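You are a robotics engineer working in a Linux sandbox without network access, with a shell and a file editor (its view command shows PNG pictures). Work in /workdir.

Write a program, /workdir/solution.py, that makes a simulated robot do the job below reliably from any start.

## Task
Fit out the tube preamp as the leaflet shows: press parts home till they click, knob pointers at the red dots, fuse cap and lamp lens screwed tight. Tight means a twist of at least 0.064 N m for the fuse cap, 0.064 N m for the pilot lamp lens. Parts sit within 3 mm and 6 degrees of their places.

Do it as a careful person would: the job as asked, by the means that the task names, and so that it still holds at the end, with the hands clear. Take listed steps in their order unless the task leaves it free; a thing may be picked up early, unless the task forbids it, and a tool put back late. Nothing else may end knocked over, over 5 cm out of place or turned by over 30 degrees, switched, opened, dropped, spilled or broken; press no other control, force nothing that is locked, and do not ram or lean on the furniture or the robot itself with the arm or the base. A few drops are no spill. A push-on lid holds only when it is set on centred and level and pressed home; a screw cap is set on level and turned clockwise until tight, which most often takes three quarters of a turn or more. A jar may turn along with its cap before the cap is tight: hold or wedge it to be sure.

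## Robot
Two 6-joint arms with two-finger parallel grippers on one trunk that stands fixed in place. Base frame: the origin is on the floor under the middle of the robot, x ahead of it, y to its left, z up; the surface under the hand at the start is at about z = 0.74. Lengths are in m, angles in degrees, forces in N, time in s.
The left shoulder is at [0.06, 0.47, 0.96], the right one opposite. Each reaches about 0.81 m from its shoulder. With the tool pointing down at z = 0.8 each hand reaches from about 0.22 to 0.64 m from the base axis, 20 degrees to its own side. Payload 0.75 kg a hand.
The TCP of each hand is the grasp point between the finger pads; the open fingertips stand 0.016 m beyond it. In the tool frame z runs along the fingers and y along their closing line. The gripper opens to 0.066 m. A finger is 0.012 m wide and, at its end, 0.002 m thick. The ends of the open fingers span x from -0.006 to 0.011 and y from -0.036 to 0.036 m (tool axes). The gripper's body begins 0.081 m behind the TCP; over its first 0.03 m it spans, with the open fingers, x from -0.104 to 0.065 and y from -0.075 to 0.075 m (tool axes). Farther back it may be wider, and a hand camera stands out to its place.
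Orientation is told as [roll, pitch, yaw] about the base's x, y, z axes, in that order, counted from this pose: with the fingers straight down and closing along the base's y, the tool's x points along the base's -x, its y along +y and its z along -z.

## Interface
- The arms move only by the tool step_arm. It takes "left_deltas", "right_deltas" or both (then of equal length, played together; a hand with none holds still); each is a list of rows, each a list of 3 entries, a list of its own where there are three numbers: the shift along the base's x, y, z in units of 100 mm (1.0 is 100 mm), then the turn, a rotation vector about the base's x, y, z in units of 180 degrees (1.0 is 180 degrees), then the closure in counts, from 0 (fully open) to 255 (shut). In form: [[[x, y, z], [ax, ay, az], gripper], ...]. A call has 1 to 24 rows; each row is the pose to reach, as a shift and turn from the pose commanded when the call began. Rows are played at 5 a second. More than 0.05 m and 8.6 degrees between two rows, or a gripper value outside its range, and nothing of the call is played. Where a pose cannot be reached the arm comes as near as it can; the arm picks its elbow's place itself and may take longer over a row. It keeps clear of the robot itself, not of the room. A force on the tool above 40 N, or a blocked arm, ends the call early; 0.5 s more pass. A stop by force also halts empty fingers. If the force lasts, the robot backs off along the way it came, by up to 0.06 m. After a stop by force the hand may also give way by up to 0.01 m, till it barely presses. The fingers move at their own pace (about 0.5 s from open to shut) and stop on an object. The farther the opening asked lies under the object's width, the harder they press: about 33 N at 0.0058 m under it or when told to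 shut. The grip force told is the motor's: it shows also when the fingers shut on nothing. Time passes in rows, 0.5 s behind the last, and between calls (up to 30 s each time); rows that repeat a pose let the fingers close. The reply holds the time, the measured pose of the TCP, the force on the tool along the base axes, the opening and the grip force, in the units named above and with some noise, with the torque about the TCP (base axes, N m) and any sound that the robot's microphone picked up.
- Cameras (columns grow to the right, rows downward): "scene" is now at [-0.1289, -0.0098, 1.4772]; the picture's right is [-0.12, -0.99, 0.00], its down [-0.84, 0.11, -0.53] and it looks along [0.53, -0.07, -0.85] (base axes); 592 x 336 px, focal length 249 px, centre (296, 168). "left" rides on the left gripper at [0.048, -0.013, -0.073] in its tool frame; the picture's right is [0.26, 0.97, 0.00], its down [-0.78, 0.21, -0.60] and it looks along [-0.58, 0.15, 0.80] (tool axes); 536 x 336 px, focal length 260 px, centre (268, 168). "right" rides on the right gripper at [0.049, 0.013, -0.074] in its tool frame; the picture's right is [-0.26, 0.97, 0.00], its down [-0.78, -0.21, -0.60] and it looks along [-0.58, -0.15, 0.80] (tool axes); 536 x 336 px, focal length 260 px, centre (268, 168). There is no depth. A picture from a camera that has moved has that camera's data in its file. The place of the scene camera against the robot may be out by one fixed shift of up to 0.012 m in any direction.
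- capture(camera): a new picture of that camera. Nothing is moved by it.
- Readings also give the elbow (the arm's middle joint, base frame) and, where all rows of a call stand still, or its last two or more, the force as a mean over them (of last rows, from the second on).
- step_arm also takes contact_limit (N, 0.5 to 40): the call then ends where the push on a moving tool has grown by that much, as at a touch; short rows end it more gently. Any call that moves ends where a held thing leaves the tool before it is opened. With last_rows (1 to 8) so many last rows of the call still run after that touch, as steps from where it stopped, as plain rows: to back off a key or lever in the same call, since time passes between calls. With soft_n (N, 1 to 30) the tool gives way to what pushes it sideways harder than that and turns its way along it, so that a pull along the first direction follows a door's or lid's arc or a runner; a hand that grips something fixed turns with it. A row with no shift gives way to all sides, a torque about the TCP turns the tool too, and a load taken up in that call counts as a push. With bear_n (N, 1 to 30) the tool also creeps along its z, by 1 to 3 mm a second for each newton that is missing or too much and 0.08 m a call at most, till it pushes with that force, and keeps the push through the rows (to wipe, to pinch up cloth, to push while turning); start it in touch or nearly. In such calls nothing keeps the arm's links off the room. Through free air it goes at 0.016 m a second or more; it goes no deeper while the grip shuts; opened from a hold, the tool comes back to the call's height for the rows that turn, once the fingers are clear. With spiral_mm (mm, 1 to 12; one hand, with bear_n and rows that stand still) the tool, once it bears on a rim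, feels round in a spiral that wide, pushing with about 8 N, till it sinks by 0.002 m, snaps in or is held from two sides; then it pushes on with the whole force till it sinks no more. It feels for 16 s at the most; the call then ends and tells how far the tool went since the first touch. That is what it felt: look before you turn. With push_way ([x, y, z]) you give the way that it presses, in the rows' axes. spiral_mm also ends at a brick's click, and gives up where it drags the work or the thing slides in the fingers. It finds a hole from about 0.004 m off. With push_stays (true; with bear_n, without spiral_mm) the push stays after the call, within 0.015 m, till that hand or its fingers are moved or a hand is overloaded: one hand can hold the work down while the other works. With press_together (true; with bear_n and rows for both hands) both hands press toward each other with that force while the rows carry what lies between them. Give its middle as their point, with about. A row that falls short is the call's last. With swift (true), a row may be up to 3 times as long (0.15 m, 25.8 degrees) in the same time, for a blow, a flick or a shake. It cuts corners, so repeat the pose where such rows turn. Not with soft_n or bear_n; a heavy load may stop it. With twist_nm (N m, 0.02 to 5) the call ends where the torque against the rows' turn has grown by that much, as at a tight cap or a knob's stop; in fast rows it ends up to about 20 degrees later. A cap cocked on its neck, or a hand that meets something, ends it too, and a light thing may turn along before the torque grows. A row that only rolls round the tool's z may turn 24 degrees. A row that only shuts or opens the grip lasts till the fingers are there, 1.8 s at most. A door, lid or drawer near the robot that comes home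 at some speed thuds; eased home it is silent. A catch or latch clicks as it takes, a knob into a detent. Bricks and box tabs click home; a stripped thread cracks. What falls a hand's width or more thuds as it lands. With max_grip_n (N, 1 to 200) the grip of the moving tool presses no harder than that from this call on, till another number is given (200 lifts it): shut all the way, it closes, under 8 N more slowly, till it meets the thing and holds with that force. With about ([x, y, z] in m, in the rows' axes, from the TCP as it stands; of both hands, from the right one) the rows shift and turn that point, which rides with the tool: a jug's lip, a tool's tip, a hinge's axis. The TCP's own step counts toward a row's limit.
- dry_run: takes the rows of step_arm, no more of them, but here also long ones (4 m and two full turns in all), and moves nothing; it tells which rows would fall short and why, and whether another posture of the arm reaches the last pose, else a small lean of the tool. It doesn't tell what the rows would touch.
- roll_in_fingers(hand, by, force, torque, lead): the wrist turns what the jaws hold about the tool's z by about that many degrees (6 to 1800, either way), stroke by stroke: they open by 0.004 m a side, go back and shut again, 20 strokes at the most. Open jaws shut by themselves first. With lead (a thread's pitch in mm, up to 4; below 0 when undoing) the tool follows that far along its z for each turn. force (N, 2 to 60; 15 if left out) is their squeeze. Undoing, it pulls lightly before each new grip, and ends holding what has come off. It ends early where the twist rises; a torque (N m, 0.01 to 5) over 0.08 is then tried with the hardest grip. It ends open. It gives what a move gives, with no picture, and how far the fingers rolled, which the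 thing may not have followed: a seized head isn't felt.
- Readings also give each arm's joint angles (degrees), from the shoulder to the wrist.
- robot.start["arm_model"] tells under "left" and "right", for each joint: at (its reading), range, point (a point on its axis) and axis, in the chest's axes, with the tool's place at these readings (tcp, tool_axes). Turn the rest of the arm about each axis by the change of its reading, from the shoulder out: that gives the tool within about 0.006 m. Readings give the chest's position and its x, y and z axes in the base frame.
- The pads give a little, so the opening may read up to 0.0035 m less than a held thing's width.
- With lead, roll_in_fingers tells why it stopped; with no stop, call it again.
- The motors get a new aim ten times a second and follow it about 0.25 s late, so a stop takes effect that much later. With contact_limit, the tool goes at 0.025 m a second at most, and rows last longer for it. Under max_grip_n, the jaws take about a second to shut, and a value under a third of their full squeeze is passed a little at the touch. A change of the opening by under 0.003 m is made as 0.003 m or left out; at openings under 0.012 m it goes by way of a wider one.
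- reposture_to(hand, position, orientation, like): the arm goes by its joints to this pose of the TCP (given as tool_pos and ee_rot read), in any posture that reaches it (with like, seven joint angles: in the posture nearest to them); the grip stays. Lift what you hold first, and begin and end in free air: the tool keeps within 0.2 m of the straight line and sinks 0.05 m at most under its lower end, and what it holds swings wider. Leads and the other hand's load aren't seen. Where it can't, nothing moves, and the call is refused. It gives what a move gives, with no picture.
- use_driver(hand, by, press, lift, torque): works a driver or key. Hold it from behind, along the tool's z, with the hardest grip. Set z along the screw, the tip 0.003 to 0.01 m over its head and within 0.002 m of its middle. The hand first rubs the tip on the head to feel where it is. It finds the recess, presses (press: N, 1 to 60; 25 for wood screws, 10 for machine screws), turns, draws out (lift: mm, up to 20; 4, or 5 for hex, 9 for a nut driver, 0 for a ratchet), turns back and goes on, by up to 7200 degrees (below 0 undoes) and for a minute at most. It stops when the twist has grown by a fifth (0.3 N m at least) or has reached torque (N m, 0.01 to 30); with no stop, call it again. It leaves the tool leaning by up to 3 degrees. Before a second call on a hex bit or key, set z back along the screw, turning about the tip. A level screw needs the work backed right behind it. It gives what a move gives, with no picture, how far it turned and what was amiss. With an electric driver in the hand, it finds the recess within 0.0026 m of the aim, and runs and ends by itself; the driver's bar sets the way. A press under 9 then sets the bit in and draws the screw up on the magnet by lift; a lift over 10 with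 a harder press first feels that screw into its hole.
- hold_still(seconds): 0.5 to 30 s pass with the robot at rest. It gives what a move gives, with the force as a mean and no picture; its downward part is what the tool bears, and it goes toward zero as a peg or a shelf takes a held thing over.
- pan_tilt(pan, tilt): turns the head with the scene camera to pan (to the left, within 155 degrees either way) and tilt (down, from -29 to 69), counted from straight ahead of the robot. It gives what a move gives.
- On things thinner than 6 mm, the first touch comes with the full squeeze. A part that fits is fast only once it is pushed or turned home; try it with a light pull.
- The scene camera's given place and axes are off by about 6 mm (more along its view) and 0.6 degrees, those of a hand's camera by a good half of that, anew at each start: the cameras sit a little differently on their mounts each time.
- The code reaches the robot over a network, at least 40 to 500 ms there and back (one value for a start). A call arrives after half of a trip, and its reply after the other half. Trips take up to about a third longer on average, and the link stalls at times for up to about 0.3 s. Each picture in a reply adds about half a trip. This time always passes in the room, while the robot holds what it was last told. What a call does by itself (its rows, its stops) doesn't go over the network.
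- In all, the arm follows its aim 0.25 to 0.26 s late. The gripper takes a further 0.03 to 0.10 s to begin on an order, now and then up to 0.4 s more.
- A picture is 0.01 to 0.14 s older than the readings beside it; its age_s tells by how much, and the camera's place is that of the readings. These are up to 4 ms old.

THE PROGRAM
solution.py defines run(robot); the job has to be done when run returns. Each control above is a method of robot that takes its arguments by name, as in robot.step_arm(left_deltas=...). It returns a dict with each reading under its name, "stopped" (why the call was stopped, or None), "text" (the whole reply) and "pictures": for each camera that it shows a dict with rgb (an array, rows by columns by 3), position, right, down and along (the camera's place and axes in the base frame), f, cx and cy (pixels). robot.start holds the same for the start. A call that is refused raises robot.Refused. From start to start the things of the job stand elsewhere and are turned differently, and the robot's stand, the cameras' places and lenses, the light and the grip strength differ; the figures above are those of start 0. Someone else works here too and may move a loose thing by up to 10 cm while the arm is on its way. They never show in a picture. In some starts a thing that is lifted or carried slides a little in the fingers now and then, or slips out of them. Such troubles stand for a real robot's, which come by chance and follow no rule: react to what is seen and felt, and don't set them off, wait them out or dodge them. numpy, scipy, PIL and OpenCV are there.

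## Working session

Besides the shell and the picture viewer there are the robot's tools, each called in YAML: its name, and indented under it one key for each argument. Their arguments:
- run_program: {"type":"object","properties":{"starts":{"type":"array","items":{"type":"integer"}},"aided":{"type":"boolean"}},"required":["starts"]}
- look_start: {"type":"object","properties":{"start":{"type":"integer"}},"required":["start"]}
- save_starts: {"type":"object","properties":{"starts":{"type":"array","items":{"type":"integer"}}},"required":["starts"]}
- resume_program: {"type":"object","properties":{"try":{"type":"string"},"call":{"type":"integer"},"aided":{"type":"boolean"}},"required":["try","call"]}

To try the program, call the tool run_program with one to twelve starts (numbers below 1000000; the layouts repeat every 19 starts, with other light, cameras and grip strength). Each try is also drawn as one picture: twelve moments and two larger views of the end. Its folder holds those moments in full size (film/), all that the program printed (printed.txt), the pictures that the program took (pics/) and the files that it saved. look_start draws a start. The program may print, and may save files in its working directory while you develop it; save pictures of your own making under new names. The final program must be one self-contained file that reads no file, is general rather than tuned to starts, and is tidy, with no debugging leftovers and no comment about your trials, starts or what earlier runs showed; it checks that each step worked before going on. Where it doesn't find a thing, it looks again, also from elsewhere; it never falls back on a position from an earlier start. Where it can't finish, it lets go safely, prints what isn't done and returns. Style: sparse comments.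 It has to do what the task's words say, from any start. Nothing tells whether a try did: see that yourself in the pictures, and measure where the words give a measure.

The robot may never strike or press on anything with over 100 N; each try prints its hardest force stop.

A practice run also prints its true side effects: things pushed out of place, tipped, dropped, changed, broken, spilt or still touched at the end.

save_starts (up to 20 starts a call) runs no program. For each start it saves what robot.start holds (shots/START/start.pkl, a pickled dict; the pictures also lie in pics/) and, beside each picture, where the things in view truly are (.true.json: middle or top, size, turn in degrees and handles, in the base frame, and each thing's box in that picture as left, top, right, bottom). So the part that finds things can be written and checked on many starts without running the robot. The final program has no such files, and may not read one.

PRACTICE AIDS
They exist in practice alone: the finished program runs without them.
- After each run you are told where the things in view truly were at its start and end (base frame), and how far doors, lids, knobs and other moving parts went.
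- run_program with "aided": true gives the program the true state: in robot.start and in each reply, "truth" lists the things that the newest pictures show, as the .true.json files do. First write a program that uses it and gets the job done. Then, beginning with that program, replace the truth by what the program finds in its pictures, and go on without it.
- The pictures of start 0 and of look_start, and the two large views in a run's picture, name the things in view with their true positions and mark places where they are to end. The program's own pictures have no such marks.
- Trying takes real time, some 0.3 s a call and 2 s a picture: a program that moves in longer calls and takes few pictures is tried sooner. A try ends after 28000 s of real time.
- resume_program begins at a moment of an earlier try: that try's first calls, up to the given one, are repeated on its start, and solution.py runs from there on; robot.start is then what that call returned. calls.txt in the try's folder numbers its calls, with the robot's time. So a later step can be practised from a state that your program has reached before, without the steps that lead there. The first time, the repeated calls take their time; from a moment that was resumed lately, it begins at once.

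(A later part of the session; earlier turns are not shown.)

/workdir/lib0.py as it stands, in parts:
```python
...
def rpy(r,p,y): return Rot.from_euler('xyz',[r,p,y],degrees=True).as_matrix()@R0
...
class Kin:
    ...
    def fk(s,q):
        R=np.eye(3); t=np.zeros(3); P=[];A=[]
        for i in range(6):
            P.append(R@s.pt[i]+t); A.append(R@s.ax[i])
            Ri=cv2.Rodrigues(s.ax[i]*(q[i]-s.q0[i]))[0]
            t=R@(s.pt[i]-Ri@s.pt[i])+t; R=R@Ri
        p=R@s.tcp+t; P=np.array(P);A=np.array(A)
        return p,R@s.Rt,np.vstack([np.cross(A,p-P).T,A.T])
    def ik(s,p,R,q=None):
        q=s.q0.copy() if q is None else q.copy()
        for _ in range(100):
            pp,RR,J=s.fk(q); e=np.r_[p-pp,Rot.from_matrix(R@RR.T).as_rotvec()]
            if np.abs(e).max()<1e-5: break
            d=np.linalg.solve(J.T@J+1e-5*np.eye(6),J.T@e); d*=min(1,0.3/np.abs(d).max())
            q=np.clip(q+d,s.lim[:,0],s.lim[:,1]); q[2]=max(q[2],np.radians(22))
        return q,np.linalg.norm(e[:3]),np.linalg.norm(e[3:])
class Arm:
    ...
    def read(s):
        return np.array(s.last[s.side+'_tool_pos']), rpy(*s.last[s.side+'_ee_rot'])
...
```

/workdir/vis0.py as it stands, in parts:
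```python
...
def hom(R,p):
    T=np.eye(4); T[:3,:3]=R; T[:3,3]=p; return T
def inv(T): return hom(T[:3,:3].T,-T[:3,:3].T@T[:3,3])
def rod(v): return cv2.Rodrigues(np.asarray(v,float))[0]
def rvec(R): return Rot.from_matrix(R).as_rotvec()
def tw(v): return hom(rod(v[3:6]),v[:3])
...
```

```bash
cd /workdir; cat > c2.py <<'E'
from vis0 import *
np.set_printoptions(precision=2,suppress=True,linewidth=200,formatter={'float':lambda x:'%6.2f'%x})
out=pickle.load(open('cal.pkl','rb'))
import sys
mode=int(sys.argv[1])
for st in out:
    s0=pickle.load(open(f'shots/{st}/start.pkl','rb'))
    for side in ('left','right'):
        K=Kin(s0,side); D=[]
        for o in out[st]:
            if o[0]!=side: continue
            r=o[1]; p=np.array(r[side+'_tool_pos']); R=rpy(*r[side+'_ee_rot'])
            q=K.ik(p,R,np.radians(r[side+'_joint angles'])[[0,1,3,4,5,6]])[0]
            pp,RR,J=K.fk(q)
            # gravity lever of each joint, taken at a point behind the tcp
            Jc=J[:3]+np.cross(J[3:].T,-RR[:,2]*.11).T
            D.append((q,inv(hom(R,p))@o[2],o[3],Jc[2],o[4]))
        C=D[0][1]
        def res(v):
            W=hom(rod([0,0,v[15]]),v[12:15]+[.529,.05,.8]); E=[]
            for q,_,T,g,n in D:
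                p,R,_=K.fk(q+v[:6]+(v[16:22]*g if mode else 0)); e=inv(hom(R,p)@C@tw(v[6:12]))@W@T
                E.append(np.r_[e[:3,3]*1000,np.degrees(rvec(e[:3,:3]))])
            return np.array(E)
        f=lambda v: np.r_[(res(v)/[.5,.5,.5,.2,.2,.2]).ravel(),v[:6]/.06,v[6:9]/.003,v[9:12]/.006,v[12:14]/.001,v[14]/.01,v[15]/.002,v[16:]/.2]
        s=least_squares(f,np.zeros(22),loss='soft_l1'); v=s.x
        print(st,side,len(D),'dq',np.degrees(v[:6]),'cam',v[6:9]*1000,np.degrees(v[9:12]),'W',v[12:15]*1000,'c',np.degrees(v[16:])); print('   rms',np.sqrt((res(v)**2).mean(0)))
        if st==2 and side=='right': print(res(v))
E
python3 c2.py 0; python3 c2.py 1
```

```text
2 left 7 dq [ -1.35  -0.68  -0.04   3.44   1.47   4.41] cam [  1.62   0.63   0.86] [  0.07  -0.13  -0.16] W [ -1.27  -0.14   8.27] c [  0.00   0.00   0.00   0.00   0.00   0.00]
   rms [  0.42   0.26   0.30   0.10   0.13   0.08]
2 right 12 dq [  0.48  -0.12   0.30  -0.49  -2.30   1.24] cam [  3.18  -1.03   0.87] [ -0.07  -0.25  -0.19] W [  3.48   0.40   0.49] c [  0.00   0.00   0.00   0.00   0.00   0.00]
   rms [  0.24   0.17   0.27   0.05   0.08   0.04]
[[  0.09  -0.27  -0.10   0.03  -0.09  -0.00]
 [ -0.07   0.36  -0.58   0.04  -0.01  -0.03]
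 [ -0.10   0.12   0.05   0.09   0.17   0.09]
 [  0.30  -0.13   0.61   0.05  -0.04   0.01]
 [  0.35  -0.07   0.20  -0.04  -0.05  -0.05]
 [ -0.51  -0.00  -0.11   0.04   0.13   0.05]
 [  0.05   0.12  -0.08  -0.02  -0.01  -0.05]
 [ -0.15  -0.03   0.04   0.00   0.04  -0.02]
 [ -0.37  -0.16  -0.24  -0.07  -0.03   0.01]
 [  0.11   0.23   0.12  -0.08  -0.08  -0.01]
 [  0.06  -0.06   0.04  -0.04  -0.03  -0.03]
 [  0.19  -0.07   0.08  -0.03  -0.02  -0.02]]
5 left 8 dq [ -0.53   0.36  -0.92   0.65   3.66  -2.98] cam [ -1.54   2.29   3.22] [  0.26  -0.14  -0.05] W [ -3.78   0.61   7.35] c [  0.00   0.00   0.00   0.00   0.00   0.00]
   rms [  0.31   0.36   0.24   0.08   0.10   0.07]
5 right 14 dq [  0.10   0.40  -0.38   0.42  -0.52  -3.23] cam [  0.91  -1.32  -3.01] [ -0.41  -0.31  -0.27] W [  1.19   0.74  -2.05] c [  0.00   0.00   0.00   0.00   0.00   0.00]
   rms [  0.35   0.43   0.23   0.10   0.09   0.08]
6 left 8 dq [ -0.49  -0.24  -0.23   1.86  -1.78  -0.85] cam [ -4.66  -4.08   2.43] [  0.07  -0.14  -0.05] W [  6.35  -0.96   2.89] c [  0.00   0.00   0.00   0.00   0.00   0.00]
   rms [  0.42   0.57   0.29   0.09   0.07   0.04]
6 right 15 dq [ -0.82   0.17  -0.40   2.43   1.49   0.03] cam [ -0.87   0.06   4.04] [ -0.08   0.07   0.07] W [ -0.36   0.01   1.31] c [  0.00   0.00   0.00   0.00   0.00   0.00]
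   rms [  0.24   0.29   0.29   0.05   0.06   0.05]
2 left 7 dq [ -1.36   0.07   0.06   3.43   1.37   4.41] cam [  1.47   0.71   0.44] [  0.03  -0.16  -0.18] W [ -0.85  -0.35   6.39] c [  0.00   0.87   0.58   2.56   4.34   0.01]
   rms [  0.47   0.23   0.28   0.08   0.11   0.07]
2 right 12 dq [  0.54  -1.12   0.90  -0.47  -2.17   1.27] cam [  3.42  -0.43   0.52] [ -0.07  -0.29  -0.22] W [  2.42   0.35   3.06] c [  0.00  -1.21   1.29  -0.65   1.17  -0.00]
   rms [  0.27   0.13   0.26   0.06   0.08   0.05]
[[  0.07  -0.26  -0.16  -0.01  -0.09   0.02]
 [ -0.06   0.15  -0.25   0.11  -0.03  -0.06]
 [ -0.11   0.10   0.24   0.08   0.18   0.11]
 [  0.42  -0.12   0.70   0.06  -0.03  -0.02]
 [  0.40   0.04   0.12  -0.07  -0.05  -0.03]
 [ -0.52   0.03  -0.21   0.01   0.14   0.05]
 [  0.05   0.11  -0.07  -0.01  -0.02  -0.05]
 [ -0.15  -0.04   0.05   0.02   0.03  -0.02]
 [ -0.40  -0.13  -0.30  -0.07  -0.03   0.01]
 [  0.10   0.21   0.09  -0.07  -0.08  -0.02]
 [  0.04  -0.02  -0.02  -0.04  -0.03  -0.03]
 [  0.17  -0.09   0.05  -0.03  -0.02  -0.02]]
5 left 8 dq [ -0.62   1.54  -2.73   0.60   3.47  -3.04] cam [ -1.52   2.41   3.53] [  0.26  -0.21  -0.09] W [ -2.30   0.62   4.59] c [ -0.00   1.60  -5.61   3.11   2.67  -0.00]
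   rms [  0.38   0.30   0.18   0.09   0.09   0.07]
5 right 14 dq [  0.08  -1.02  -0.17   0.41  -0.54  -3.23] cam [  1.32  -1.26  -2.90] [ -0.31  -0.32  -0.29] W [  0.93   0.70  -0.91] c [  0.00  -2.08   0.07   2.57   1.67   0.00]
   rms [  0.32   0.32   0.23   0.11   0.10   0.08]
6 left 8 dq [ -0.45  -0.57   1.06   1.88  -1.66  -0.83] cam [ -4.45  -3.62   1.88] [  0.06  -0.11  -0.03] W [  5.94  -0.86   4.24] c [  0.00  -0.49   4.24   0.20   2.13   0.00]
   rms [  0.42   0.57   0.29   0.10   0.07   0.05]
6 right 15 dq [ -0.81   0.02   0.16   2.42   1.49   0.04] cam [ -0.91   0.22   3.60] [ -0.04   0.06   0.06] W [ -0.43  -0.05   1.84] c [ -0.00  -0.30   1.90   3.05  -0.03   0.01]
   rms [  0.23   0.31   0.27   0.05   0.05   0.05]
```

```bash
cd /workdir; cat > f2.py <<'E'
from vis0 import *
np.set_printoptions(precision=2,suppress=True,linewidth=200,formatter={'float':lambda x:'%7.2f'%x})
from PIL import Image, ImageDraw
img=Image.new('RGB',(1500,750),'white'); dr=ImageDraw.Draw(img)
for si,st in enumerate((2,5,6)):
  log,fr,fing=pickle.load(open(f'runs/005_start{st}/log.pkl','rb'))
  s0=pickle.load(open(f'shots/{st}/start.pkl','rb'))
  for side in ('left','right'):
    K=Kin(s0,side); F=[f for f in fr if f[0]==side]; E=[];Tq=[];Q=[]
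    for _,p,R,r in F:
        q=np.radians(r[side+'_joint angles'])[[0,1,3,4,5,6]]
        qc=K.ik(p,R,q)[0]; qr=K.ik(np.array(r[side+'_tool_pos']),rpy(*r[side+'_ee_rot']),q)[0]
        J=K.fk(qr)[2]; E.append(qc-qr); Q.append(qr); Tq.append(J.T@np.r_[r[side+'_contact_force'],r[side+'_torque']])
    E=np.array(E);Tq=np.array(Tq);Q=np.degrees(Q)
    co=np.array([np.polyfit(E[:,j],Tq[:,j],1) for j in range(6)])
    print(st,side,'kp',-co[:,0],'zero',np.degrees(-co[:,1]/co[:,0]),'corr',np.array([np.corrcoef(E[:,j],Tq[:,j])[0,1] for j in range(6)]))
    print('    lag lo',np.degrees(np.percentile(E,8,axis=0)),'hi',np.degrees(np.percentile(E,92,axis=0)),'tq lo',np.percentile(Tq,8,axis=0),'hi',np.percentile(Tq,92,axis=0),'creep',Q[-1]-Q[-2])
    if side=='left':
      for j in range(6):
        e=np.degrees(E[:,j]); c=Q[:,j]+e; c=c-c.mean(); e=e-e.mean()
        pts=[(j*250+125+x*110/max(abs(c).max(),.1),si*250+125-y*110/max(abs(e).max(),.1)) for x,y in zip(c,e)]
        dr.line(pts,fill='blue'); dr.text((j*250,si*250),'%.2f %.2f'%(abs(c).max(),abs(e).max()),fill='black')
img.save('v/a.png')
E
python3 f2.py
```

```text
2 left kp [ 123.77   46.41  403.96    9.95 -376.35  -15.95] zero [   0.18    0.36   -1.22   -0.46    0.79    0.28] corr [  -0.66   -0.40   -0.93   -0.27    0.79    0.77]
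    lag lo [  -0.01   -1.21   -1.76   -0.54    0.49    0.05] hi [   0.29    0.71   -0.71   -0.29    1.06    0.48] tq lo [  -0.47   -1.81   -3.93   -0.09   -2.80   -0.08] hi [   0.57    2.47    3.81    0.08    2.37    0.07] creep [   0.01    0.03    0.09   -0.08   -0.02    0.16]
2 right kp [  97.16   -5.62  421.27    5.00 -466.34  -10.61] zero [   0.38   -4.18   -0.22   -1.63   -0.52    1.35] corr [  -0.47    0.04   -0.93   -0.10    0.84    0.65]
    lag lo [   0.20   -1.49   -0.88   -1.73   -0.87    1.14] hi [   0.56    0.43    0.40   -1.41   -0.17    1.54] tq lo [  -0.57   -1.98   -4.85   -0.13   -3.64   -0.06] hi [   0.67    3.01    5.05    0.10    3.32    0.06] creep [   0.01   -0.03   -0.16    0.07    0.08    0.05]
5 left kp [  85.86   40.58  367.37    3.12 -398.42  -10.07] zero [   0.26    0.23   -0.92   -1.25    0.53    0.93] corr [  -0.57   -0.37   -0.89   -0.12    0.72    0.53]
    lag lo [   0.00   -1.48   -1.46   -1.25    0.24    0.63] hi [   0.44    0.47   -0.43   -0.60    0.76    1.11] tq lo [  -0.49   -1.79   -3.95   -0.13   -2.81   -0.09] hi [   0.65    2.35    3.96    0.12    2.44    0.08] creep [  -0.01   -0.04    0.14   -0.06   -0.00    0.12]
5 right kp [  62.21   -2.56  450.53   17.78 -554.68  -10.94] zero [   0.41  -10.00   -0.59   -1.81   -0.17    1.52] corr [  -0.39    0.02   -0.93   -0.43    0.74    0.76]
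    lag lo [   0.24   -1.33   -1.22   -1.96   -0.47    1.25] hi [   0.58    0.71    0.08   -1.64    0.14    1.73] tq lo [  -0.40   -2.39   -5.05   -0.13   -3.80   -0.07] hi [   0.55    2.84    5.18    0.12    3.48    0.06] creep [   0.00   -0.03   -0.23   -0.01    0.16    0.01]
6 left kp [  58.32   35.83  383.10    7.35 -306.48   -8.29] zero [   0.21    0.32   -1.02   -0.70    0.66    0.71] corr [  -0.50   -0.31   -0.92   -0.22    0.75    0.71]
    lag lo [  -0.06   -1.30   -1.62   -0.86    0.28    0.40] hi [   0.38    0.56   -0.50   -0.48    1.00    0.98] tq lo [  -0.34   -1.94   -4.15   -0.11   -2.95   -0.05] hi [   0.48    2.15    4.16    0.10    2.50    0.05] creep [  -0.04    0.03    0.08    0.02   -0.00   -0.05]
6 right kp [  47.87    8.21  376.69   16.79 -393.73  -10.71] zero [   0.39    3.21   -0.96   -1.69   -0.22    1.57] corr [  -0.27   -0.08   -0.85   -0.33    0.70    0.69]
    lag lo [   0.21   -1.15   -1.68   -1.76   -0.52    1.27] hi [   0.59    0.84   -0.45   -1.43    0.14    1.73] tq lo [  -0.56   -1.75   -4.47   -0.15   -3.41   -0.06] hi [   0.59    2.15    4.24    0.11    2.95    0.06] creep [   0.02   -0.04   -0.13    0.05    0.07   -0.10]
```

View /workdir/v/a.png

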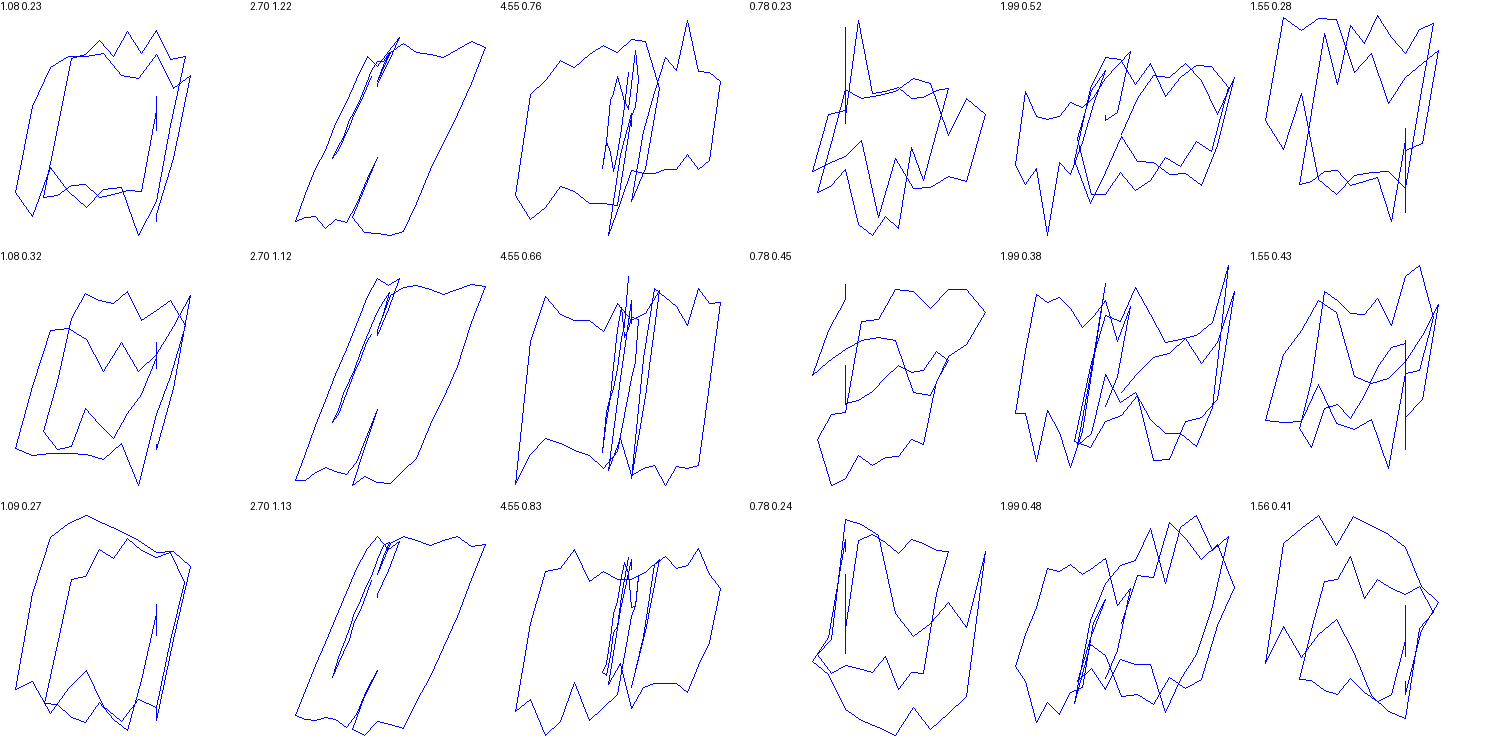

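```bash
cd /workdir; cat > f3.py <<'E'
from vis0 import *
np.set_printoptions(precision=2,suppress=True,linewidth=200,formatter={'float':lambda x:'%7.2f'%x})
for si,st in enumerate((2,5,6)):
  log,fr,fing=pickle.load(open(f'runs/005_start{st}/log.pkl','rb'))
  s0=pickle.load(open(f'shots/{st}/start.pkl','rb'))
  for side in ('left','right'):
    K=Kin(s0,side); F=[f for f in fr if f[0]==side]; E=[];W=[];Js=[]
    for _,p,R,r in F:
        q=np.radians(r[side+'_joint angles'])[[0,1,3,4,5,6]]
        qc=K.ik(p,R,q)[0]; qr=K.ik(np.array(r[side+'_tool_pos']),rpy(*r[side+'_ee_rot']),q)[0]
        Js.append(K.fk(qr)[2]); E.append(qc-qr); W.append(np.r_[r[side+'_contact_force'],r[side+'_torque']])
    E=np.array(E);W=np.array(W); E-=E.mean(0); W-=W.mean(0)
    if st==2 and side=='left':
        A=np.linalg.lstsq(E,W,rcond=None)[0].T; print(A*np.pi/180,(E@A.T-W).std(0)); print(np.linalg.inv(Js[30].T)); print(np.linalg.pinv(Js[30][:3].T))
    def f(v,mode):
        out=[]
        for e,J in zip(E,Js):
            t=-v[:6]*e
            if mode==0: w=np.linalg.solve(J@J.T+v[6]**2*np.eye(6),J@t)
            else:
                F=np.linalg.pinv(J[:3].T)@t; w=np.r_[F,np.linalg.pinv(J[3:].T)@(t-J[:3].T@F)]
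            out.append(w)
        return (np.array(out)-W)/[1,1,1,.05,.05,.05]
    for mode in (0,1):
        s=least_squares(lambda v:f(v,mode).ravel(),[50,200,200,10,30,10,.01],x_scale='jac'); print(st,side,mode,s.x,f(s.x,mode).std(0))
E
python3 f3.py
```

```text
[[ -13.34   -5.85   17.02   -5.61    3.25    4.03]
 [  15.24    4.30  -14.09    1.27   -2.66   -5.68]
 [  -1.30    4.64    4.58   -5.35   -0.49   -2.94]
 [  -0.63    0.04    0.26   -0.39   -0.41   -0.25]
 [  -0.25    0.03    0.21   -0.81   -0.56   -0.15]
 [   0.15   -0.00   -0.03   -0.10   -0.01   -0.05]] [   2.33    1.86    0.73    0.08    0.09    0.02]
[[  -1.19    2.86   -5.29    0.76    2.45   -1.59]
 [  -1.49   -2.29    4.24    1.03   -1.93   -2.09]
 [   0.00   -1.28   -1.16   -0.04    2.44    0.06]
 [   0.26    0.33   -0.82   -1.21    1.11    0.76]
 [  -0.21    0.42   -1.02    0.93    1.39   -0.56]
 [   0.18   -0.01    0.02   -0.79   -0.02    1.62]]
[[  -0.96    1.54   -2.04   -0.21   -1.97    0.00]
 [  -1.21   -1.24    1.65   -0.28    1.58   -0.00]
 [  -0.00   -1.81    0.15    0.00    0.66   -0.00]]
2 left 0 [  81.65  181.65  945.19   29.91   30.93   -5.08   -0.23] [   3.45    2.69    0.84    2.54    2.99    0.89]
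2 left 1 [ 100.59  142.91  433.15   18.76  -21.37  -17.28    0.01] [   3.02    2.31    2.45    2.14    2.68    0.49]
2 right 0 [ 138.53  287.56  920.16    1.14   49.95   -4.34    0.21] [   3.74    4.33    2.05    2.50    2.51    2.14]
2 right 1 [ 107.62  184.60  466.18   -1.53  -26.88  -14.10    0.01] [   3.38    3.85    3.74    2.63    2.40    0.53]
5 left 0 [  76.27  231.32  800.38    4.63   44.66    6.30   -0.24] [   4.26    3.51    0.91    2.58    3.00    1.34]
5 left 1 [ 101.05  188.97  353.33   -2.78  -19.66  -12.29    0.01] [   3.33    2.71    3.08    2.03    2.53    0.60]
5 right 0 [ 167.12  206.68  960.63   -2.10  -11.44    0.53   -0.21] [   3.79    4.46    1.08    2.84    2.76    2.69]
5 right 1 [  97.00  122.37  474.48    7.00 -137.73  -11.75    0.01] [   3.91    4.60    3.01    2.53    2.34    0.64]
6 left 0 [  51.82  210.90  880.96   14.78   50.92    2.58   -0.24] [   3.85    3.10    0.76    2.35    2.86    1.22]
6 left 1 [  79.97  173.94  407.03    2.85   29.69   -7.24    0.01] [   3.17    2.53    2.86    2.42    2.87    0.48]
6 right 0 [ 126.85  277.58  804.63    6.18   10.80    1.57    0.21] [   4.50    5.27    2.05    2.86    2.73    1.86]
6 right 1 [  99.34  194.82  388.77    5.81  -43.60   -9.01    0.01] [   4.11    4.74    3.46    2.55    2.27    0.49]
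```

```bash
cd /workdir; cat > f4.py <<'E'
from vis0 import *
np.set_printoptions(precision=2,suppress=True,linewidth=200,formatter={'float':lambda x:'%7.2f'%x})
for si,st in enumerate((2,5,6)):
  log,fr,fing=pickle.load(open(f'runs/005_start{st}/log.pkl','rb'))
  s0=pickle.load(open(f'shots/{st}/start.pkl','rb'))
  for side in ('left','right'):
    K=Kin(s0,side); F=[f for f in fr if f[0]==side]; E=[];W=[];Js=[]
    for _,p,R,r in F:
        q=np.radians(r[side+'_joint angles'])[[0,1,3,4,5,6]]
        qc=K.ik(p,R,q)[0]; qr=K.ik(np.array(r[side+'_tool_pos']),rpy(*r[side+'_ee_rot']),q)[0]
        Js.append(K.fk(qr)[2]); E.append(qc-qr); W.append(np.r_[r[side+'_contact_force'],r[side+'_torque']])
    E=np.array(E);W=np.array(W); E-=E.mean(0); W-=W.mean(0)
    A=np.concatenate([-np.linalg.inv(J.T)[:3]*e for e,J in zip(E,Js)]); k=np.linalg.lstsq(A,W[:,:3].ravel(),rcond=None)[0]
    Tw=np.array([J[3:,3:].T@w[3:] for J,w in zip(Js,W)])
    print(st,side,k,(A@k-W[:,:3].ravel()).reshape(-1,3).std(0),'wrist',np.array([-np.polyfit(E[:,3+j],Tw[:,j],1)[0] for j in range(3)]),np.array([np.corrcoef(E[:,3+j],Tw[:,j])[0,1] for j in range(3)]),Tw.std(0))
E
python3 f4.py
```

```text
2 left [  65.73  137.78  159.53  161.38   -2.75  -25.37] [   2.60    2.15    1.07] wrist [  36.99   64.85  -15.86] [  -0.80   -0.88    0.76] [   0.08    0.28    0.06]
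2 right [ 113.34  158.71  124.26   18.70   62.43  -36.01] [   2.69    3.15    0.84] wrist [  24.81   71.25  -10.55] [  -0.71   -0.92    0.65] [   0.06    0.35    0.04]
5 left [  87.33  173.49  114.30  -70.65   79.53   21.80] [   2.56    2.07    0.70] wrist [   9.84   65.96  -10.04] [  -0.37   -0.88    0.53] [   0.09    0.25    0.06]
5 right [-127.18  113.36  211.73  287.54 -233.28    6.02] [   3.04    3.45    1.75] wrist [  27.24   57.53  -10.93] [  -0.82   -0.80    0.76] [   0.07    0.26    0.04]
6 left [   3.56  160.47  135.00  -62.05   38.27   47.71] [   2.55    2.07    0.77] wrist [  20.06   64.27   -8.28] [  -0.75   -0.93    0.71] [   0.06    0.31    0.04]
6 right [  85.91  167.10  115.81    1.32   -3.50  -43.09] [   3.40    3.91    0.90] wrist [  26.19   52.19  -10.66] [  -0.71   -0.81    0.69] [   0.07    0.27    0.04]
```

```bash
cd /workdir; mkdir -p src; cat > src/a_base.py <<'E'
"""Fits out the tube preamp with two arms, guided by the hand cameras."""
import cv2
import numpy as np
from scipy.optimize import least_squares
from scipy.spatial.transform import Rotation

MM = 0.001
DEG = np.pi / 180
UP = np.array([0.0, 0.0, 1.0])
TOOL_DOWN = np.diag([-1.0, 1.0, -1.0])


class Trouble(Exception):
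    pass


# ---------------------------------------------------------------- geometry

def pose(R=None, p=(0, 0, 0)):
    T = np.eye(4)
    if R is not None:
        T[:3, :3] = R
    T[:3, 3] = p
    return T


def inv(T):
    return pose(T[:3, :3].T, -T[:3, :3].T @ T[:3, 3])


def rot(v):
    return cv2.Rodrigues(np.asarray(v, float))[0]


def rotvec(R):
    return Rotation.from_matrix(R[:3, :3]).as_rotvec()


def screw(v):
    return pose(rot(v[3:6]), v[:3])


def unscrew(T):
    return np.r_[T[:3, 3], rotvec(T)]


def apply(T, X):
    return np.asarray(X) @ T[:3, :3].T + T[:3, 3]


def norm(v):
    return np.linalg.norm(v, axis=-1)


def unit(v):
    return v / np.maximum(norm(v), 1e-12)[..., None]


def raised(T, dz):
    return pose(T[:3, :3], T[:3, 3] + UP * dz)


def leaning(heading, tilt, roll=0.0):
    """Tool axes with the fingers leaning from straight down toward a heading (degrees)."""
    return Rotation.from_euler('ZYZ', [heading, -tilt, roll], degrees=True).as_matrix() @ TOOL_DOWN


def blend(A, B, t):
    return pose(rot(t * rotvec(B @ inv(A))) @ A[:3, :3], A[:3, 3] + t * (B[:3, 3] - A[:3, 3]))


def turn_between(a, b):
    axis = np.cross(a, b)
    return rot(unit(axis) * np.arctan2(norm(axis), a @ b))


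class Chain:
    """Kinematics of one arm."""
    JOINTS = [0, 1, 3, 4, 5, 6]

    def __init__(self, start, side):
        model = start['arm_model'][side]
        chest = pose(np.array(start['chest axes']).T, start['chest position'])
        self.zero = np.radians(model['at'])[self.JOINTS]
        self.limits = np.radians(model['range'])[self.JOINTS] + [DEG, -DEG]
        self.limits[2, 0] = 20 * DEG
        self.points = apply(chest, np.array(model['point'])[self.JOINTS])
        self.axes = unit(np.array(model['axis'])[self.JOINTS] @ chest[:3, :3].T)
        axes = Rotation.from_matrix(np.array(model['tool_axes']).T).as_matrix()
        self.tool = chest @ pose(axes, model['tcp'])

    def forward(self, q, jacobian=False):
        T, points, axes = np.eye(4), [], []
        for point, axis, angle in zip(self.points, self.axes, q - self.zero):
            points.append(T[:3, :3] @ point + T[:3, 3])
            axes.append(T[:3, :3] @ axis)
            R = rot(axis * angle)
            T = T @ pose(R, point - R @ point)
        T = T @ self.tool
        if not jacobian:
            return T
        return T, np.vstack([np.cross(axes, T[:3, 3] - np.array(points)).T, np.array(axes).T])

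    def inverse(self, goal, q, limited=True):
        for _ in range(40):
            T, J = self.forward(q, True)
            error = np.r_[goal[:3, 3] - T[:3, 3], rotvec(goal @ inv(T))]
            if np.abs(error).max() < 2e-6:
                return q
            step = np.linalg.solve(J.T @ J + 1e-6 * np.eye(6), J.T @ error)
            q = q + step * min(1.0, 0.35 / np.abs(step).max())
            if limited:
                q = np.clip(q, *self.limits.T)
        return None
E
cat > exp1.py <<'E'
import pickle
np.set_printoptions(precision=2,suppress=True,linewidth=200,formatter={'float':lambda x:'%7.2f'%x})
def run(robot):
    side='left'; K=Chain(robot.start,side); log=[]
    S={}
    def note(r,tag):
        T=pose(Rotation.from_euler('xyz',r[side+'_ee_rot'],degrees=True).as_matrix()@TOOL_DOWN,r[side+'_tool_pos'])
        qj=np.radians(r[side+'_joint angles'])[K.JOINTS]
        S['q']=K.inverse(T,qj,False); S['T']=T
        log.append((tag,S['qc'].copy(),S['q'],qj,np.r_[r[side+'_contact_force'],r[side+'_torque']],r['time_s']))
        extra=[l for l in r['text'].split('\n') if l.split(':')[0] not in r and 'joints allow' not in l]
        if extra or r['stopped']: print(tag,r['stopped'],extra)
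    def rep(p,az,t):
        G=pose(leaning(az,t),p); S['qc']=K.inverse(G,np.radians([-az,20,80,0,60,0]))
        e=Rotation.from_matrix(G[:3,:3]@TOOL_DOWN).as_euler('xyz',degrees=True)
        r=robot.reposture_to(hand=side,position=list(p),orientation=e.tolist()); note(r,'rep'); print(r['time_s'],np.degrees(S['qc']-S['q']))
    def cmd(qs,tag,g=255,**kw):
        T0=K.forward(S['qc']); rows=[]
        for q in qs:
            T=K.forward(q); rows.append([((T-T0)[:3,3]*10).tolist(),(rotvec(T@inv(T0))/np.pi).tolist(),g])
        S['qc']=qs[-1].copy(); r=robot.step_arm(left_deltas=rows,**kw); note(r,tag); return r
    rep([.36,.12,.85],-49,25)
    q0=S['qc'].copy()
    for j in range(6):
        for d in (1.5,3,3.3,0,-1.5):
            q=q0.copy(); q[j]+=d*DEG; cmd([q,q,q],'j%d'%j)
        cmd([q0],'back')
    rep([.37,.11,.80],-49,25)
    G=K.forward(S['qc'])
    for z in (.78,.765,.755,.745):
        cmd([K.inverse(pose(G[:3,:3],[.37,.11,z]),S['qc'])],'down')
    kp=np.array([100,170,170,25,65,12]); q0=S['qc'].copy(); J=K.forward(S['q'],True)[1]
    for F in (3,6,9,12,16,20,24,16,8,0):
        q=q0+J[2]*-F/kp; cmd([(q+S['qc'])/2,q,q,q],'press%d'%F)
    rows=[[[0,0,0],[0,0,0],255]]*10
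    for F in (10,20):
        r=robot.step_arm(left_deltas=rows,bear_n=F,push_way=[0,0,-1],push_stays=True); note(r,'bear%d'%F)
    r=robot.step_arm(left_deltas=[[[0,0,.3],[0,0,0],255],[[0,0,.6],[0,0,0],255]]); note(r,'up')
    rep([.37,.11,.85],-49,25)
    pickle.dump(log,open('log.pkl','wb'))
E
cat src/a_base.py exp1.py > solution.py
```

```text
(no output)
```

run_program:
  starts: [7]

```text
start 7: the program ran to its end; ended at 70 s after 56 calls; force stops 1, the hardest at 40 N; side effects: none; picture: runs/006_start7/film.png
truly, at the start (base frame, m): preamp chassis middle [0.529, 0.05, 0.808], turned -90.0 degrees; small vacuum tube middle [0.489, 0.35, 0.788], turned -90.0 degrees; tube shield middle [0.679, -0.165, 0.783], turned -90.0 degrees; small vacuum tube middle [0.489, 0.285, 0.788], turned -90.0 degrees; tube shield middle [0.679, -0.225, 0.783], turned -90.0 degrees; small vacuum tube middle [0.549, 0.35, 0.788], turned -90.0 degrees; tube shield middle [0.617, -0.165, 0.783], turned -90.0 degrees; small vacuum tube middle [0.549, 0.285, 0.788], turned -90.0 degrees; tube shield middle [0.617, -0.225, 0.783], turned -90.0 degrees; input transformer middle [0.619, 0.355, 0.788], turned -90.0 degrees; input transformer middle [0.619, 0.28, 0.788], turned -90.0 degrees; large rectifier tube middle [0.682, 0.318, 0.8], turned -90.0 degrees; gain knob middle [0.544, -0.165, 0.761], turned -90.0 degrees; level knob middle [0.544, -0.225, 0.761], turned -90.0 degrees; gain knob middle [0.479, -0.165, 0.761], turned -90.0 degrees; level knob middle [0.479, -0.225, 0.761], turned -90.0 degrees
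truly, at the end (base frame, m): preamp chassis middle [0.529, 0.05, 0.808], turned -90.0 degrees; tube shield middle [0.679, -0.165, 0.783], turned -90.0 degrees; tube shield middle [0.679, -0.225, 0.783], turned -90.0 degrees; tube shield middle [0.617, -0.165, 0.783], turned -90.0 degrees; tube shield middle [0.617, -0.225, 0.783], turned -90.0 degrees; input transformer middle [0.619, 0.355, 0.788], turned -90.0 degrees; input transformer middle [0.619, 0.28, 0.788], turned -90.0 degrees; large rectifier tube middle [0.682, 0.318, 0.8], turned -90.0 degrees; gain knob middle [0.544, -0.165, 0.761], turned -90.0 degrees; level knob middle [0.544, -0.225, 0.761], turned -90.0 degrees; gain knob middle [0.479, -0.165, 0.761], turned -90.0 degrees; level knob middle [0.479, -0.225, 0.761], turned -90.0 degrees; fuse cap middle [0.544, -0.285, 0.764], turned -90.0 degrees; tube preamp work board middle [0.574, 0.05, 0.753], turned -90.0 degrees
2.8 [   0.02   -0.29    0.11    0.01   -0.63   -0.26]
45.2 [  -0.26   -0.14   -0.64    0.34   -0.82   -0.38]
down stopped in row 1 (left hand): the force on the tool passed its limit at 40 N (the readings are from after the stop); the commanded pose is now the measured one []
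70.2 [  -0.10   -1.59   -1.14    0.13    0.82   -0.03]
```

```bash
cd /workdir; cat > sh1.py <<'E'
exec(open('src/a_base.py').read())
import pickle,sys
np.set_printoptions(precision=2,suppress=True,linewidth=200,formatter={'float':lambda x:'%6.2f'%x})
K=Chain(pickle.load(open('shots/7/start.pkl','rb')),'left')
for tag,qc,q,qj,w,t in pickle.load(open(sys.argv[1],'rb')):
    T,J=K.forward(q,True)
    print('%7s'%tag,'lag',np.degrees(qc-q),'F',w,'tau',(J[:3].T@w[:3])[:3],J[3:,3:].T@w[3:],'p',(T[:3,3]*1000).round(1))
E
python3 sh1.py runs/006_start7/log.pkl | cut -c1-200
```

```text
    rep lag [  0.02  -0.29   0.11   0.01  -0.63  -0.26] F [  1.10  -2.10   4.60   0.28   0.22   0.02] tau [  0.24  -2.37  -2.29] [  0.00   0.36   0.01] p [359.00 121.50 847.40]
     j0 lag [  0.13  -0.23  -0.24   0.10  -0.14   0.02] F [ -0.50   0.30   4.30   0.22   0.23   0.05] tau [  0.09  -1.91  -1.12] [  0.06   0.32   0.06] p [350.10 114.90 846.70]
     j0 lag [  0.15  -0.42  -0.30  -0.17  -0.08   0.29] F [ -3.30   4.50   2.40  -0.17  -0.17  -0.05] tau [ -0.07  -0.46   1.39] [ -0.06  -0.24  -0.06] p [340.20 107.80 844.90]
     j0 lag [  0.11  -0.39  -0.41   0.22  -0.01  -0.19] F [ -1.80   3.30   1.00  -0.26  -0.14   0.07] tau [ -0.26  -0.03   1.11] [  0.08  -0.29   0.08] p [338.20 106.80 844.70]
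     j0 lag [  0.02  -0.56  -0.31   0.02   0.17   0.18] F [  2.60  -3.60   1.20   0.22   0.09  -0.06] tau [  0.17  -1.06  -2.06] [ -0.10   0.23  -0.09] p [358.40 122.10 844.10]
     j0 lag [ -0.04  -0.61  -0.24  -0.42  -0.15   0.53] F [  4.00  -5.00   0.60   0.28   0.19   0.00] tau [  0.17  -1.02  -2.62] [ -0.03   0.34  -0.02] p [366.20 129.80 843.60]
   back lag [  0.18  -0.52  -0.49  -0.24   0.10   0.20] F [  3.10  -4.30   0.50   0.07   0.20   0.04] tau [  0.21  -0.84  -2.17] [  0.11   0.18   0.08] p [358.30 123.70 843.40]
     j1 lag [  0.09  -0.07  -0.48   0.31   0.04  -0.40] F [  0.20   2.60   3.70   0.04   0.16   0.07] tau [ -0.84  -1.45  -0.39] [  0.12   0.13   0.10] p [356.80 125.50 835.00]
     j1 lag [  0.06  -0.28  -0.49  -0.39  -0.13   0.68] F [ -4.40   5.90   1.70  -0.23  -0.23  -0.04] tau [ -0.22   0.25   2.43] [ -0.05  -0.32  -0.05] p [352.90 128.20 821.20]
     j1 lag [  0.07  -0.13  -0.45  -0.40  -0.11   0.70] F [ -1.40   1.30   4.70   0.29   0.19  -0.07] tau [  0.10  -1.85  -0.58] [ -0.08   0.34  -0.08] p [352.90 128.30 820.20]
     j1 lag [  0.08  -1.64  -0.48   0.13   0.02  -0.05] F [  3.50  -3.40  -7.80  -0.08  -0.06  -0.01] tau [ -0.20   2.93   0.43] [ -0.00  -0.10  -0.01] p [356.40 125.50 834.40]
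     j1 lag [  0.08  -1.64  -0.46   0.33  -0.31  -0.41] F [  1.60  -1.80  -7.80  -0.26  -0.25  -0.06] tau [ -0.02   3.29   1.47] [ -0.06  -0.36  -0.06] p [358.10 124.00 846.00]
   back lag [  0.09  -0.12  -0.42  -0.06   0.05   0.31] F [ -0.20   0.30   4.50   0.28   0.19  -0.05] tau [ -0.02  -2.02  -1.25] [ -0.06   0.34  -0.06] p [358.60 122.60 846.80]
     j2 lag [  0.11  -0.24  -0.22  -0.48   0.15   0.62] F [  0.00  -1.00   2.70  -0.06  -0.16  -0.03] tau [  0.29  -1.31  -1.10] [ -0.08  -0.15  -0.06] p [352.70 128.80 839.20]
     j2 lag [  0.19  -0.32   0.01  -0.48   0.02   0.60] F [  0.50  -2.00   3.10  -0.13  -0.22  -0.08] tau [  0.41  -1.60  -1.62] [ -0.11  -0.24  -0.10] p [347.10 136.30 831.80]
     j2 lag [  0.09  -0.32  -0.13  -0.15   0.04   0.21] F [  0.20  -0.70   2.40  -0.19  -0.12   0.06] tau [  0.13  -1.14  -0.95] [  0.07  -0.22   0.07] p [345.00 138.30 829.70]
     j2 lag [  0.04  -0.42  -0.75  -0.21  -0.03   0.13] F [ -5.40   5.90   1.00  -0.13  -0.19  -0.08] tau [  0.12   0.48   2.76] [ -0.10  -0.22  -0.10] p [356.20 124.50 842.60]
     j2 lag [  0.01  -0.48  -0.68  -0.15  -0.23   0.06] F [ -5.60   6.10  -0.30  -0.23  -0.21   0.03] tau [  0.13   1.05   3.20] [  0.01  -0.31   0.02] p [362.30 117.10 850.20]
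   back lag [  0.09  -0.42  -0.03  -0.15  -0.25   0.03] F [  2.20  -2.70   3.50   0.29   0.13  -0.08] tau [  0.04  -2.00  -2.40] [ -0.12   0.30  -0.11] p [359.20 121.70 846.10]
     j3 lag [  0.06  -0.38  -0.30   0.49  -0.10  -0.39] F [  0.00   0.40   0.90  -0.08  -0.11  -0.03] tau [ -0.12  -0.38  -0.16] [ -0.04  -0.13  -0.04] p [357.30 121.70 845.20]
     j3 lag [  0.05  -0.44  -0.30   0.33  -0.09  -0.26] F [ -2.20   1.60   1.80  -0.11  -0.18  -0.09] tau [  0.30  -0.52   0.46] [ -0.11  -0.20  -0.11] p [355.40 120.10 844.80]
     j3 lag [  0.06  -0.46  -0.25  -0.30  -0.20   0.31] F [ -0.20  -0.80   2.20   0.24   0.10  -0.06] tau [  0.31  -1.06  -0.86] [ -0.10   0.25  -0.08] p [354.40 119.30 844.80]
     j3 lag [  0.04  -0.46  -0.30  -0.43   0.17   0.34] F [  1.40  -0.90   1.70  -0.02   0.04   0.05] tau [ -0.22  -0.96  -1.13] [  0.07   0.01   0.06] p [358.20 121.60 844.90]
     j3 lag [ -0.02  -0.46  -0.28   0.38   0.04  -0.55] F [  2.00  -0.90   1.30  -0.01   0.10   0.03] tau [ -0.42  -0.82  -1.15] [  0.08   0.06   0.06] p [360.20 123.60 844.90]
   back lag [ -0.01  -0.48  -0.29   0.38  -0.13  -0.27] F [ -1.70   2.40   0.30  -0.21  -0.25  -0.05] tau [ -0.13   0.20   1.02] [ -0.07  -0.32  -0.07] p [358.20 122.80 844.40]
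     j4 lag [ -0.01  -0.45  -0.38   0.51   0.33  -0.56] F [  2.70  -2.50   0.80  -0.21  -0.11   0.05] tau [ -0.19  -0.79  -1.64] [  0.07  -0.23   0.07] p [355.90 125.90 842.70]
     j4 lag [ -0.02  -0.48  -0.38   0.08   0.56  -0.28] F [  1.90  -2.50   1.20  -0.13  -0.19  -0.02] tau [  0.08  -0.91  -1.56] [ -0.06  -0.22  -0.04] p [352.70 128.60 840.80]
     j4 lag [ -0.05  -0.46  -0.38   0.28   0.04  -0.48] F [ -1.60   2.00  -0.50  -0.27  -0.27  -0.04] tau [ -0.04   0.53   1.14] [ -0.05  -0.38  -0.05] p [351.10 130.70 839.90]
     j4 lag [  0.00  -0.48  -0.37   0.63  -0.45  -0.76] F [ -0.50   0.50   1.40   0.14   0.24   0.03] tau [  0.02  -0.56  -0.16] [  0.09   0.26   0.06] p [357.60 124.30 843.50]
     j4 lag [ -0.00  -0.50  -0.41  -0.33  -0.39   0.39] F [ -0.40  -0.60   1.60   0.26   0.18  -0.07] tau [  0.32  -0.76  -0.57] [ -0.07   0.31  -0.08] p [359.50 119.80 845.40]
   back lag [ -0.03  -0.49  -0.39  -0.18   0.28   0.32] F [  0.00  -0.20  -0.30  -0.20  -0.24  -0.04] tau [  0.06   0.12   0.03] [ -0.07  -0.31  -0.06] p [357.90 121.70 844.40]
     j5 lag [ -0.06  -0.49  -0.43   0.17   0.03  -0.17] F [  0.20  -0.80  -0.50  -0.11  -0.17  -0.03] tau [  0.17   0.14  -0.13] [ -0.06  -0.19  -0.05] p [357.40 122.70 843.80]
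     j5 lag [ -0.07  -0.51  -0.39   0.50  -0.07  -0.63] F [ -1.90   2.60  -0.40  -0.30  -0.15   0.06] tau [ -0.11   0.56   1.35] [  0.10  -0.33   0.09] p [357.60 123.00 843.70]
     j5 lag [ -0.07  -0.51  -0.39   0.50  -0.07  -0.33] F [ -0.90   2.70  -0.60  -0.27  -0.14   0.03] tau [ -0.49   0.58   1.19] [  0.07  -0.30   0.06] p [357.60 123.00 843.70]
     j5 lag [ -0.10  -0.50  -0.39   0.12  -0.10  -0.02] F [  0.50  -0.90   1.00   0.17   0.10  -0.04] tau [  0.09  -0.57  -0.69] [ -0.05   0.19  -0.05] p [357.00 122.60 843.70]
     j5 lag [ -0.11  -0.49  -0.41  -0.13  -0.19   0.07] F [ -1.70  -0.50   1.40   0.23   0.11  -0.03] tau [  0.74  -0.56  -0.15] [ -0.07   0.25  -0.05] p [356.40 122.60 843.60]
   back lag [ -0.12  -0.50  -0.38   0.52  -0.32  -0.32] F [ -4.60   5.70  -0.40  -0.19  -0.24  -0.08] tau [ -0.10   1.04   2.92] [ -0.10  -0.30  -0.10] p [356.90 123.30 843.50]
    rep lag [ -0.26  -0.14  -0.64   0.34  -0.82  -0.38] F [ -5.30   6.90   3.80   0.19   0.20   0.08] tau [ -0.21  -0.34   2.47] [  0.08   0.27   0.08] p [363.80 114.60 794.50]
   down lag [ -0.20  -0.21  -0.35   0.33  -0.65  -0.32] F [ -2.10   3.60   5.00   0.18   0.22   0.06] tau [ -0.35  -1.59   0.36] [  0.08   0.28   0.07] p [365.60 113.10 775.70]
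   down lag [ -0.21  -0.25  -0.37   0.39  -0.78  -0.39] F [ -2.80   4.60   4.60   0.18   0.22   0.04] tau [ -0.41  -1.09   1.05] [  0.06   0.28   0.06] p [365.00 113.70 760.10]
   down lag [ -0.21  -0.21  -0.54   0.43  -0.65  -0.43] F [ -4.50   5.90   5.60   0.22   0.24   0.07] tau [ -0.20  -1.06   1.75] [  0.08   0.32   0.08] p [364.50 114.30 749.90]
   down lag [ -0.03   1.19  -0.94   0.97  -0.66  -0.70] F [ -0.30   0.70  -1.90  -0.28  -0.19  -0.04] tau [ -0.11   1.05   0.79] [ -0.01  -0.34  -0.02] p [367.30 113.80 749.70]
 press3 lag [ -0.04   1.70  -0.62   1.00  -0.73  -1.20] F [  4.30  -3.80   1.60   0.12   0.16   0.07] tau [ -0.36  -1.95  -2.84] [  0.08   0.20   0.08] p [367.00 114.00 749.80]
 press6 lag [ -0.04   2.20  -0.31   1.28  -0.69  -1.38] F [ -0.20   2.00   6.90  -0.37  -0.22   0.06] tau [ -0.54  -2.90  -1.05] [  0.09  -0.42   0.09] p [367.10 114.20 750.00]
 press9 lag [  0.04   2.69  -0.14  -0.07  -0.30   0.30] F [  3.40  -5.10  11.00   0.13   0.03  -0.06] tau [  0.36  -6.45  -5.40] [ -0.08   0.12  -0.08] p [366.90 114.10 750.00]
press12 lag [  0.07   3.17   0.19  -0.46  -0.25   0.62] F [  0.50  -1.00  16.80  -0.30  -0.31  -0.08] tau [  0.13  -8.12  -4.74] [ -0.09  -0.43  -0.09] p [366.90 114.10 750.10]
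press16 lag [  0.07   3.88   0.43   0.31   0.17  -0.22] F [  4.10  -4.10  22.00   0.08   0.03  -0.11] tau [ -0.20 -11.55  -8.08] [ -0.11   0.08  -0.11] p [367.20 114.50 750.40]
press20 lag [  0.06   4.52   0.78   1.41   0.44  -1.30] F [  1.50  -0.60  26.20  -0.59  -0.40   0.02] tau [ -0.35 -12.61  -7.29] [  0.06  -0.71   0.06] p [367.70 114.90 750.50]
press24 lag [  0.12   5.16   1.14   1.60   0.71  -1.35] F [  4.20  -2.90  32.60  -0.55  -0.38  -0.02] tau [ -0.60 -16.35 -10.43] [  0.02  -0.67   0.02] p [368.20 115.20 750.60]
press16 lag [  0.06   3.83   0.46   0.87   0.18  -0.78] F [  3.80  -4.30  22.80  -0.14  -0.05   0.04] tau [ -0.03 -11.92  -8.26] [  0.06  -0.14   0.06] p [367.50 114.60 750.20]
 press8 lag [  0.02   2.50  -0.06   0.28  -0.71  -0.43] F [  1.20  -1.20   8.00  -0.36  -0.36  -0.07] tau [ -0.06  -4.12  -2.76] [ -0.08  -0.51  -0.08] p [367.00 114.10 750.00]
 press0 lag [ -0.03   1.21  -0.71  -0.05  -1.29   0.02] F [ -1.80   0.10  -0.10  -0.13  -0.17  -0.07] tau [  0.61   0.31   0.56] [ -0.08  -0.21  -0.08] p [366.60 113.60 749.90]
 bear10 lag [ -0.10   1.13  -0.84   0.29  -0.39  -0.19] F [ -9.90  13.00  25.50   0.17   0.27   0.10] tau [ -0.45  -8.60   0.44] [  0.14   0.30   0.13] p [367.40 112.10 750.00]
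 bear20 lag [ -0.05   1.12  -0.86   0.17  -0.36  -0.02] F [ -8.60   9.50  19.80  -0.12  -0.13  -0.09] tau [  0.15  -6.65   0.40] [ -0.09  -0.18  -0.09] p [367.60 112.40 749.90]
     up lag [ -0.06   7.71  -0.84  -0.12  -8.17   0.17] F [  3.60  -5.90  -7.10  -0.15  -0.20  -0.09] tau [  0.52   2.19  -0.80] [ -0.10  -0.24  -0.10] p [365.70 114.70 792.90]
    rep lag [ -0.10  -1.59  -1.14   0.13   0.82  -0.03] F [  0.10  -1.10  -7.60  -0.18  -0.20  -0.07] tau [  0.30   3.43   1.94] [ -0.07  -0.27  -0.08] p [364.20 115.80 832.00]
```

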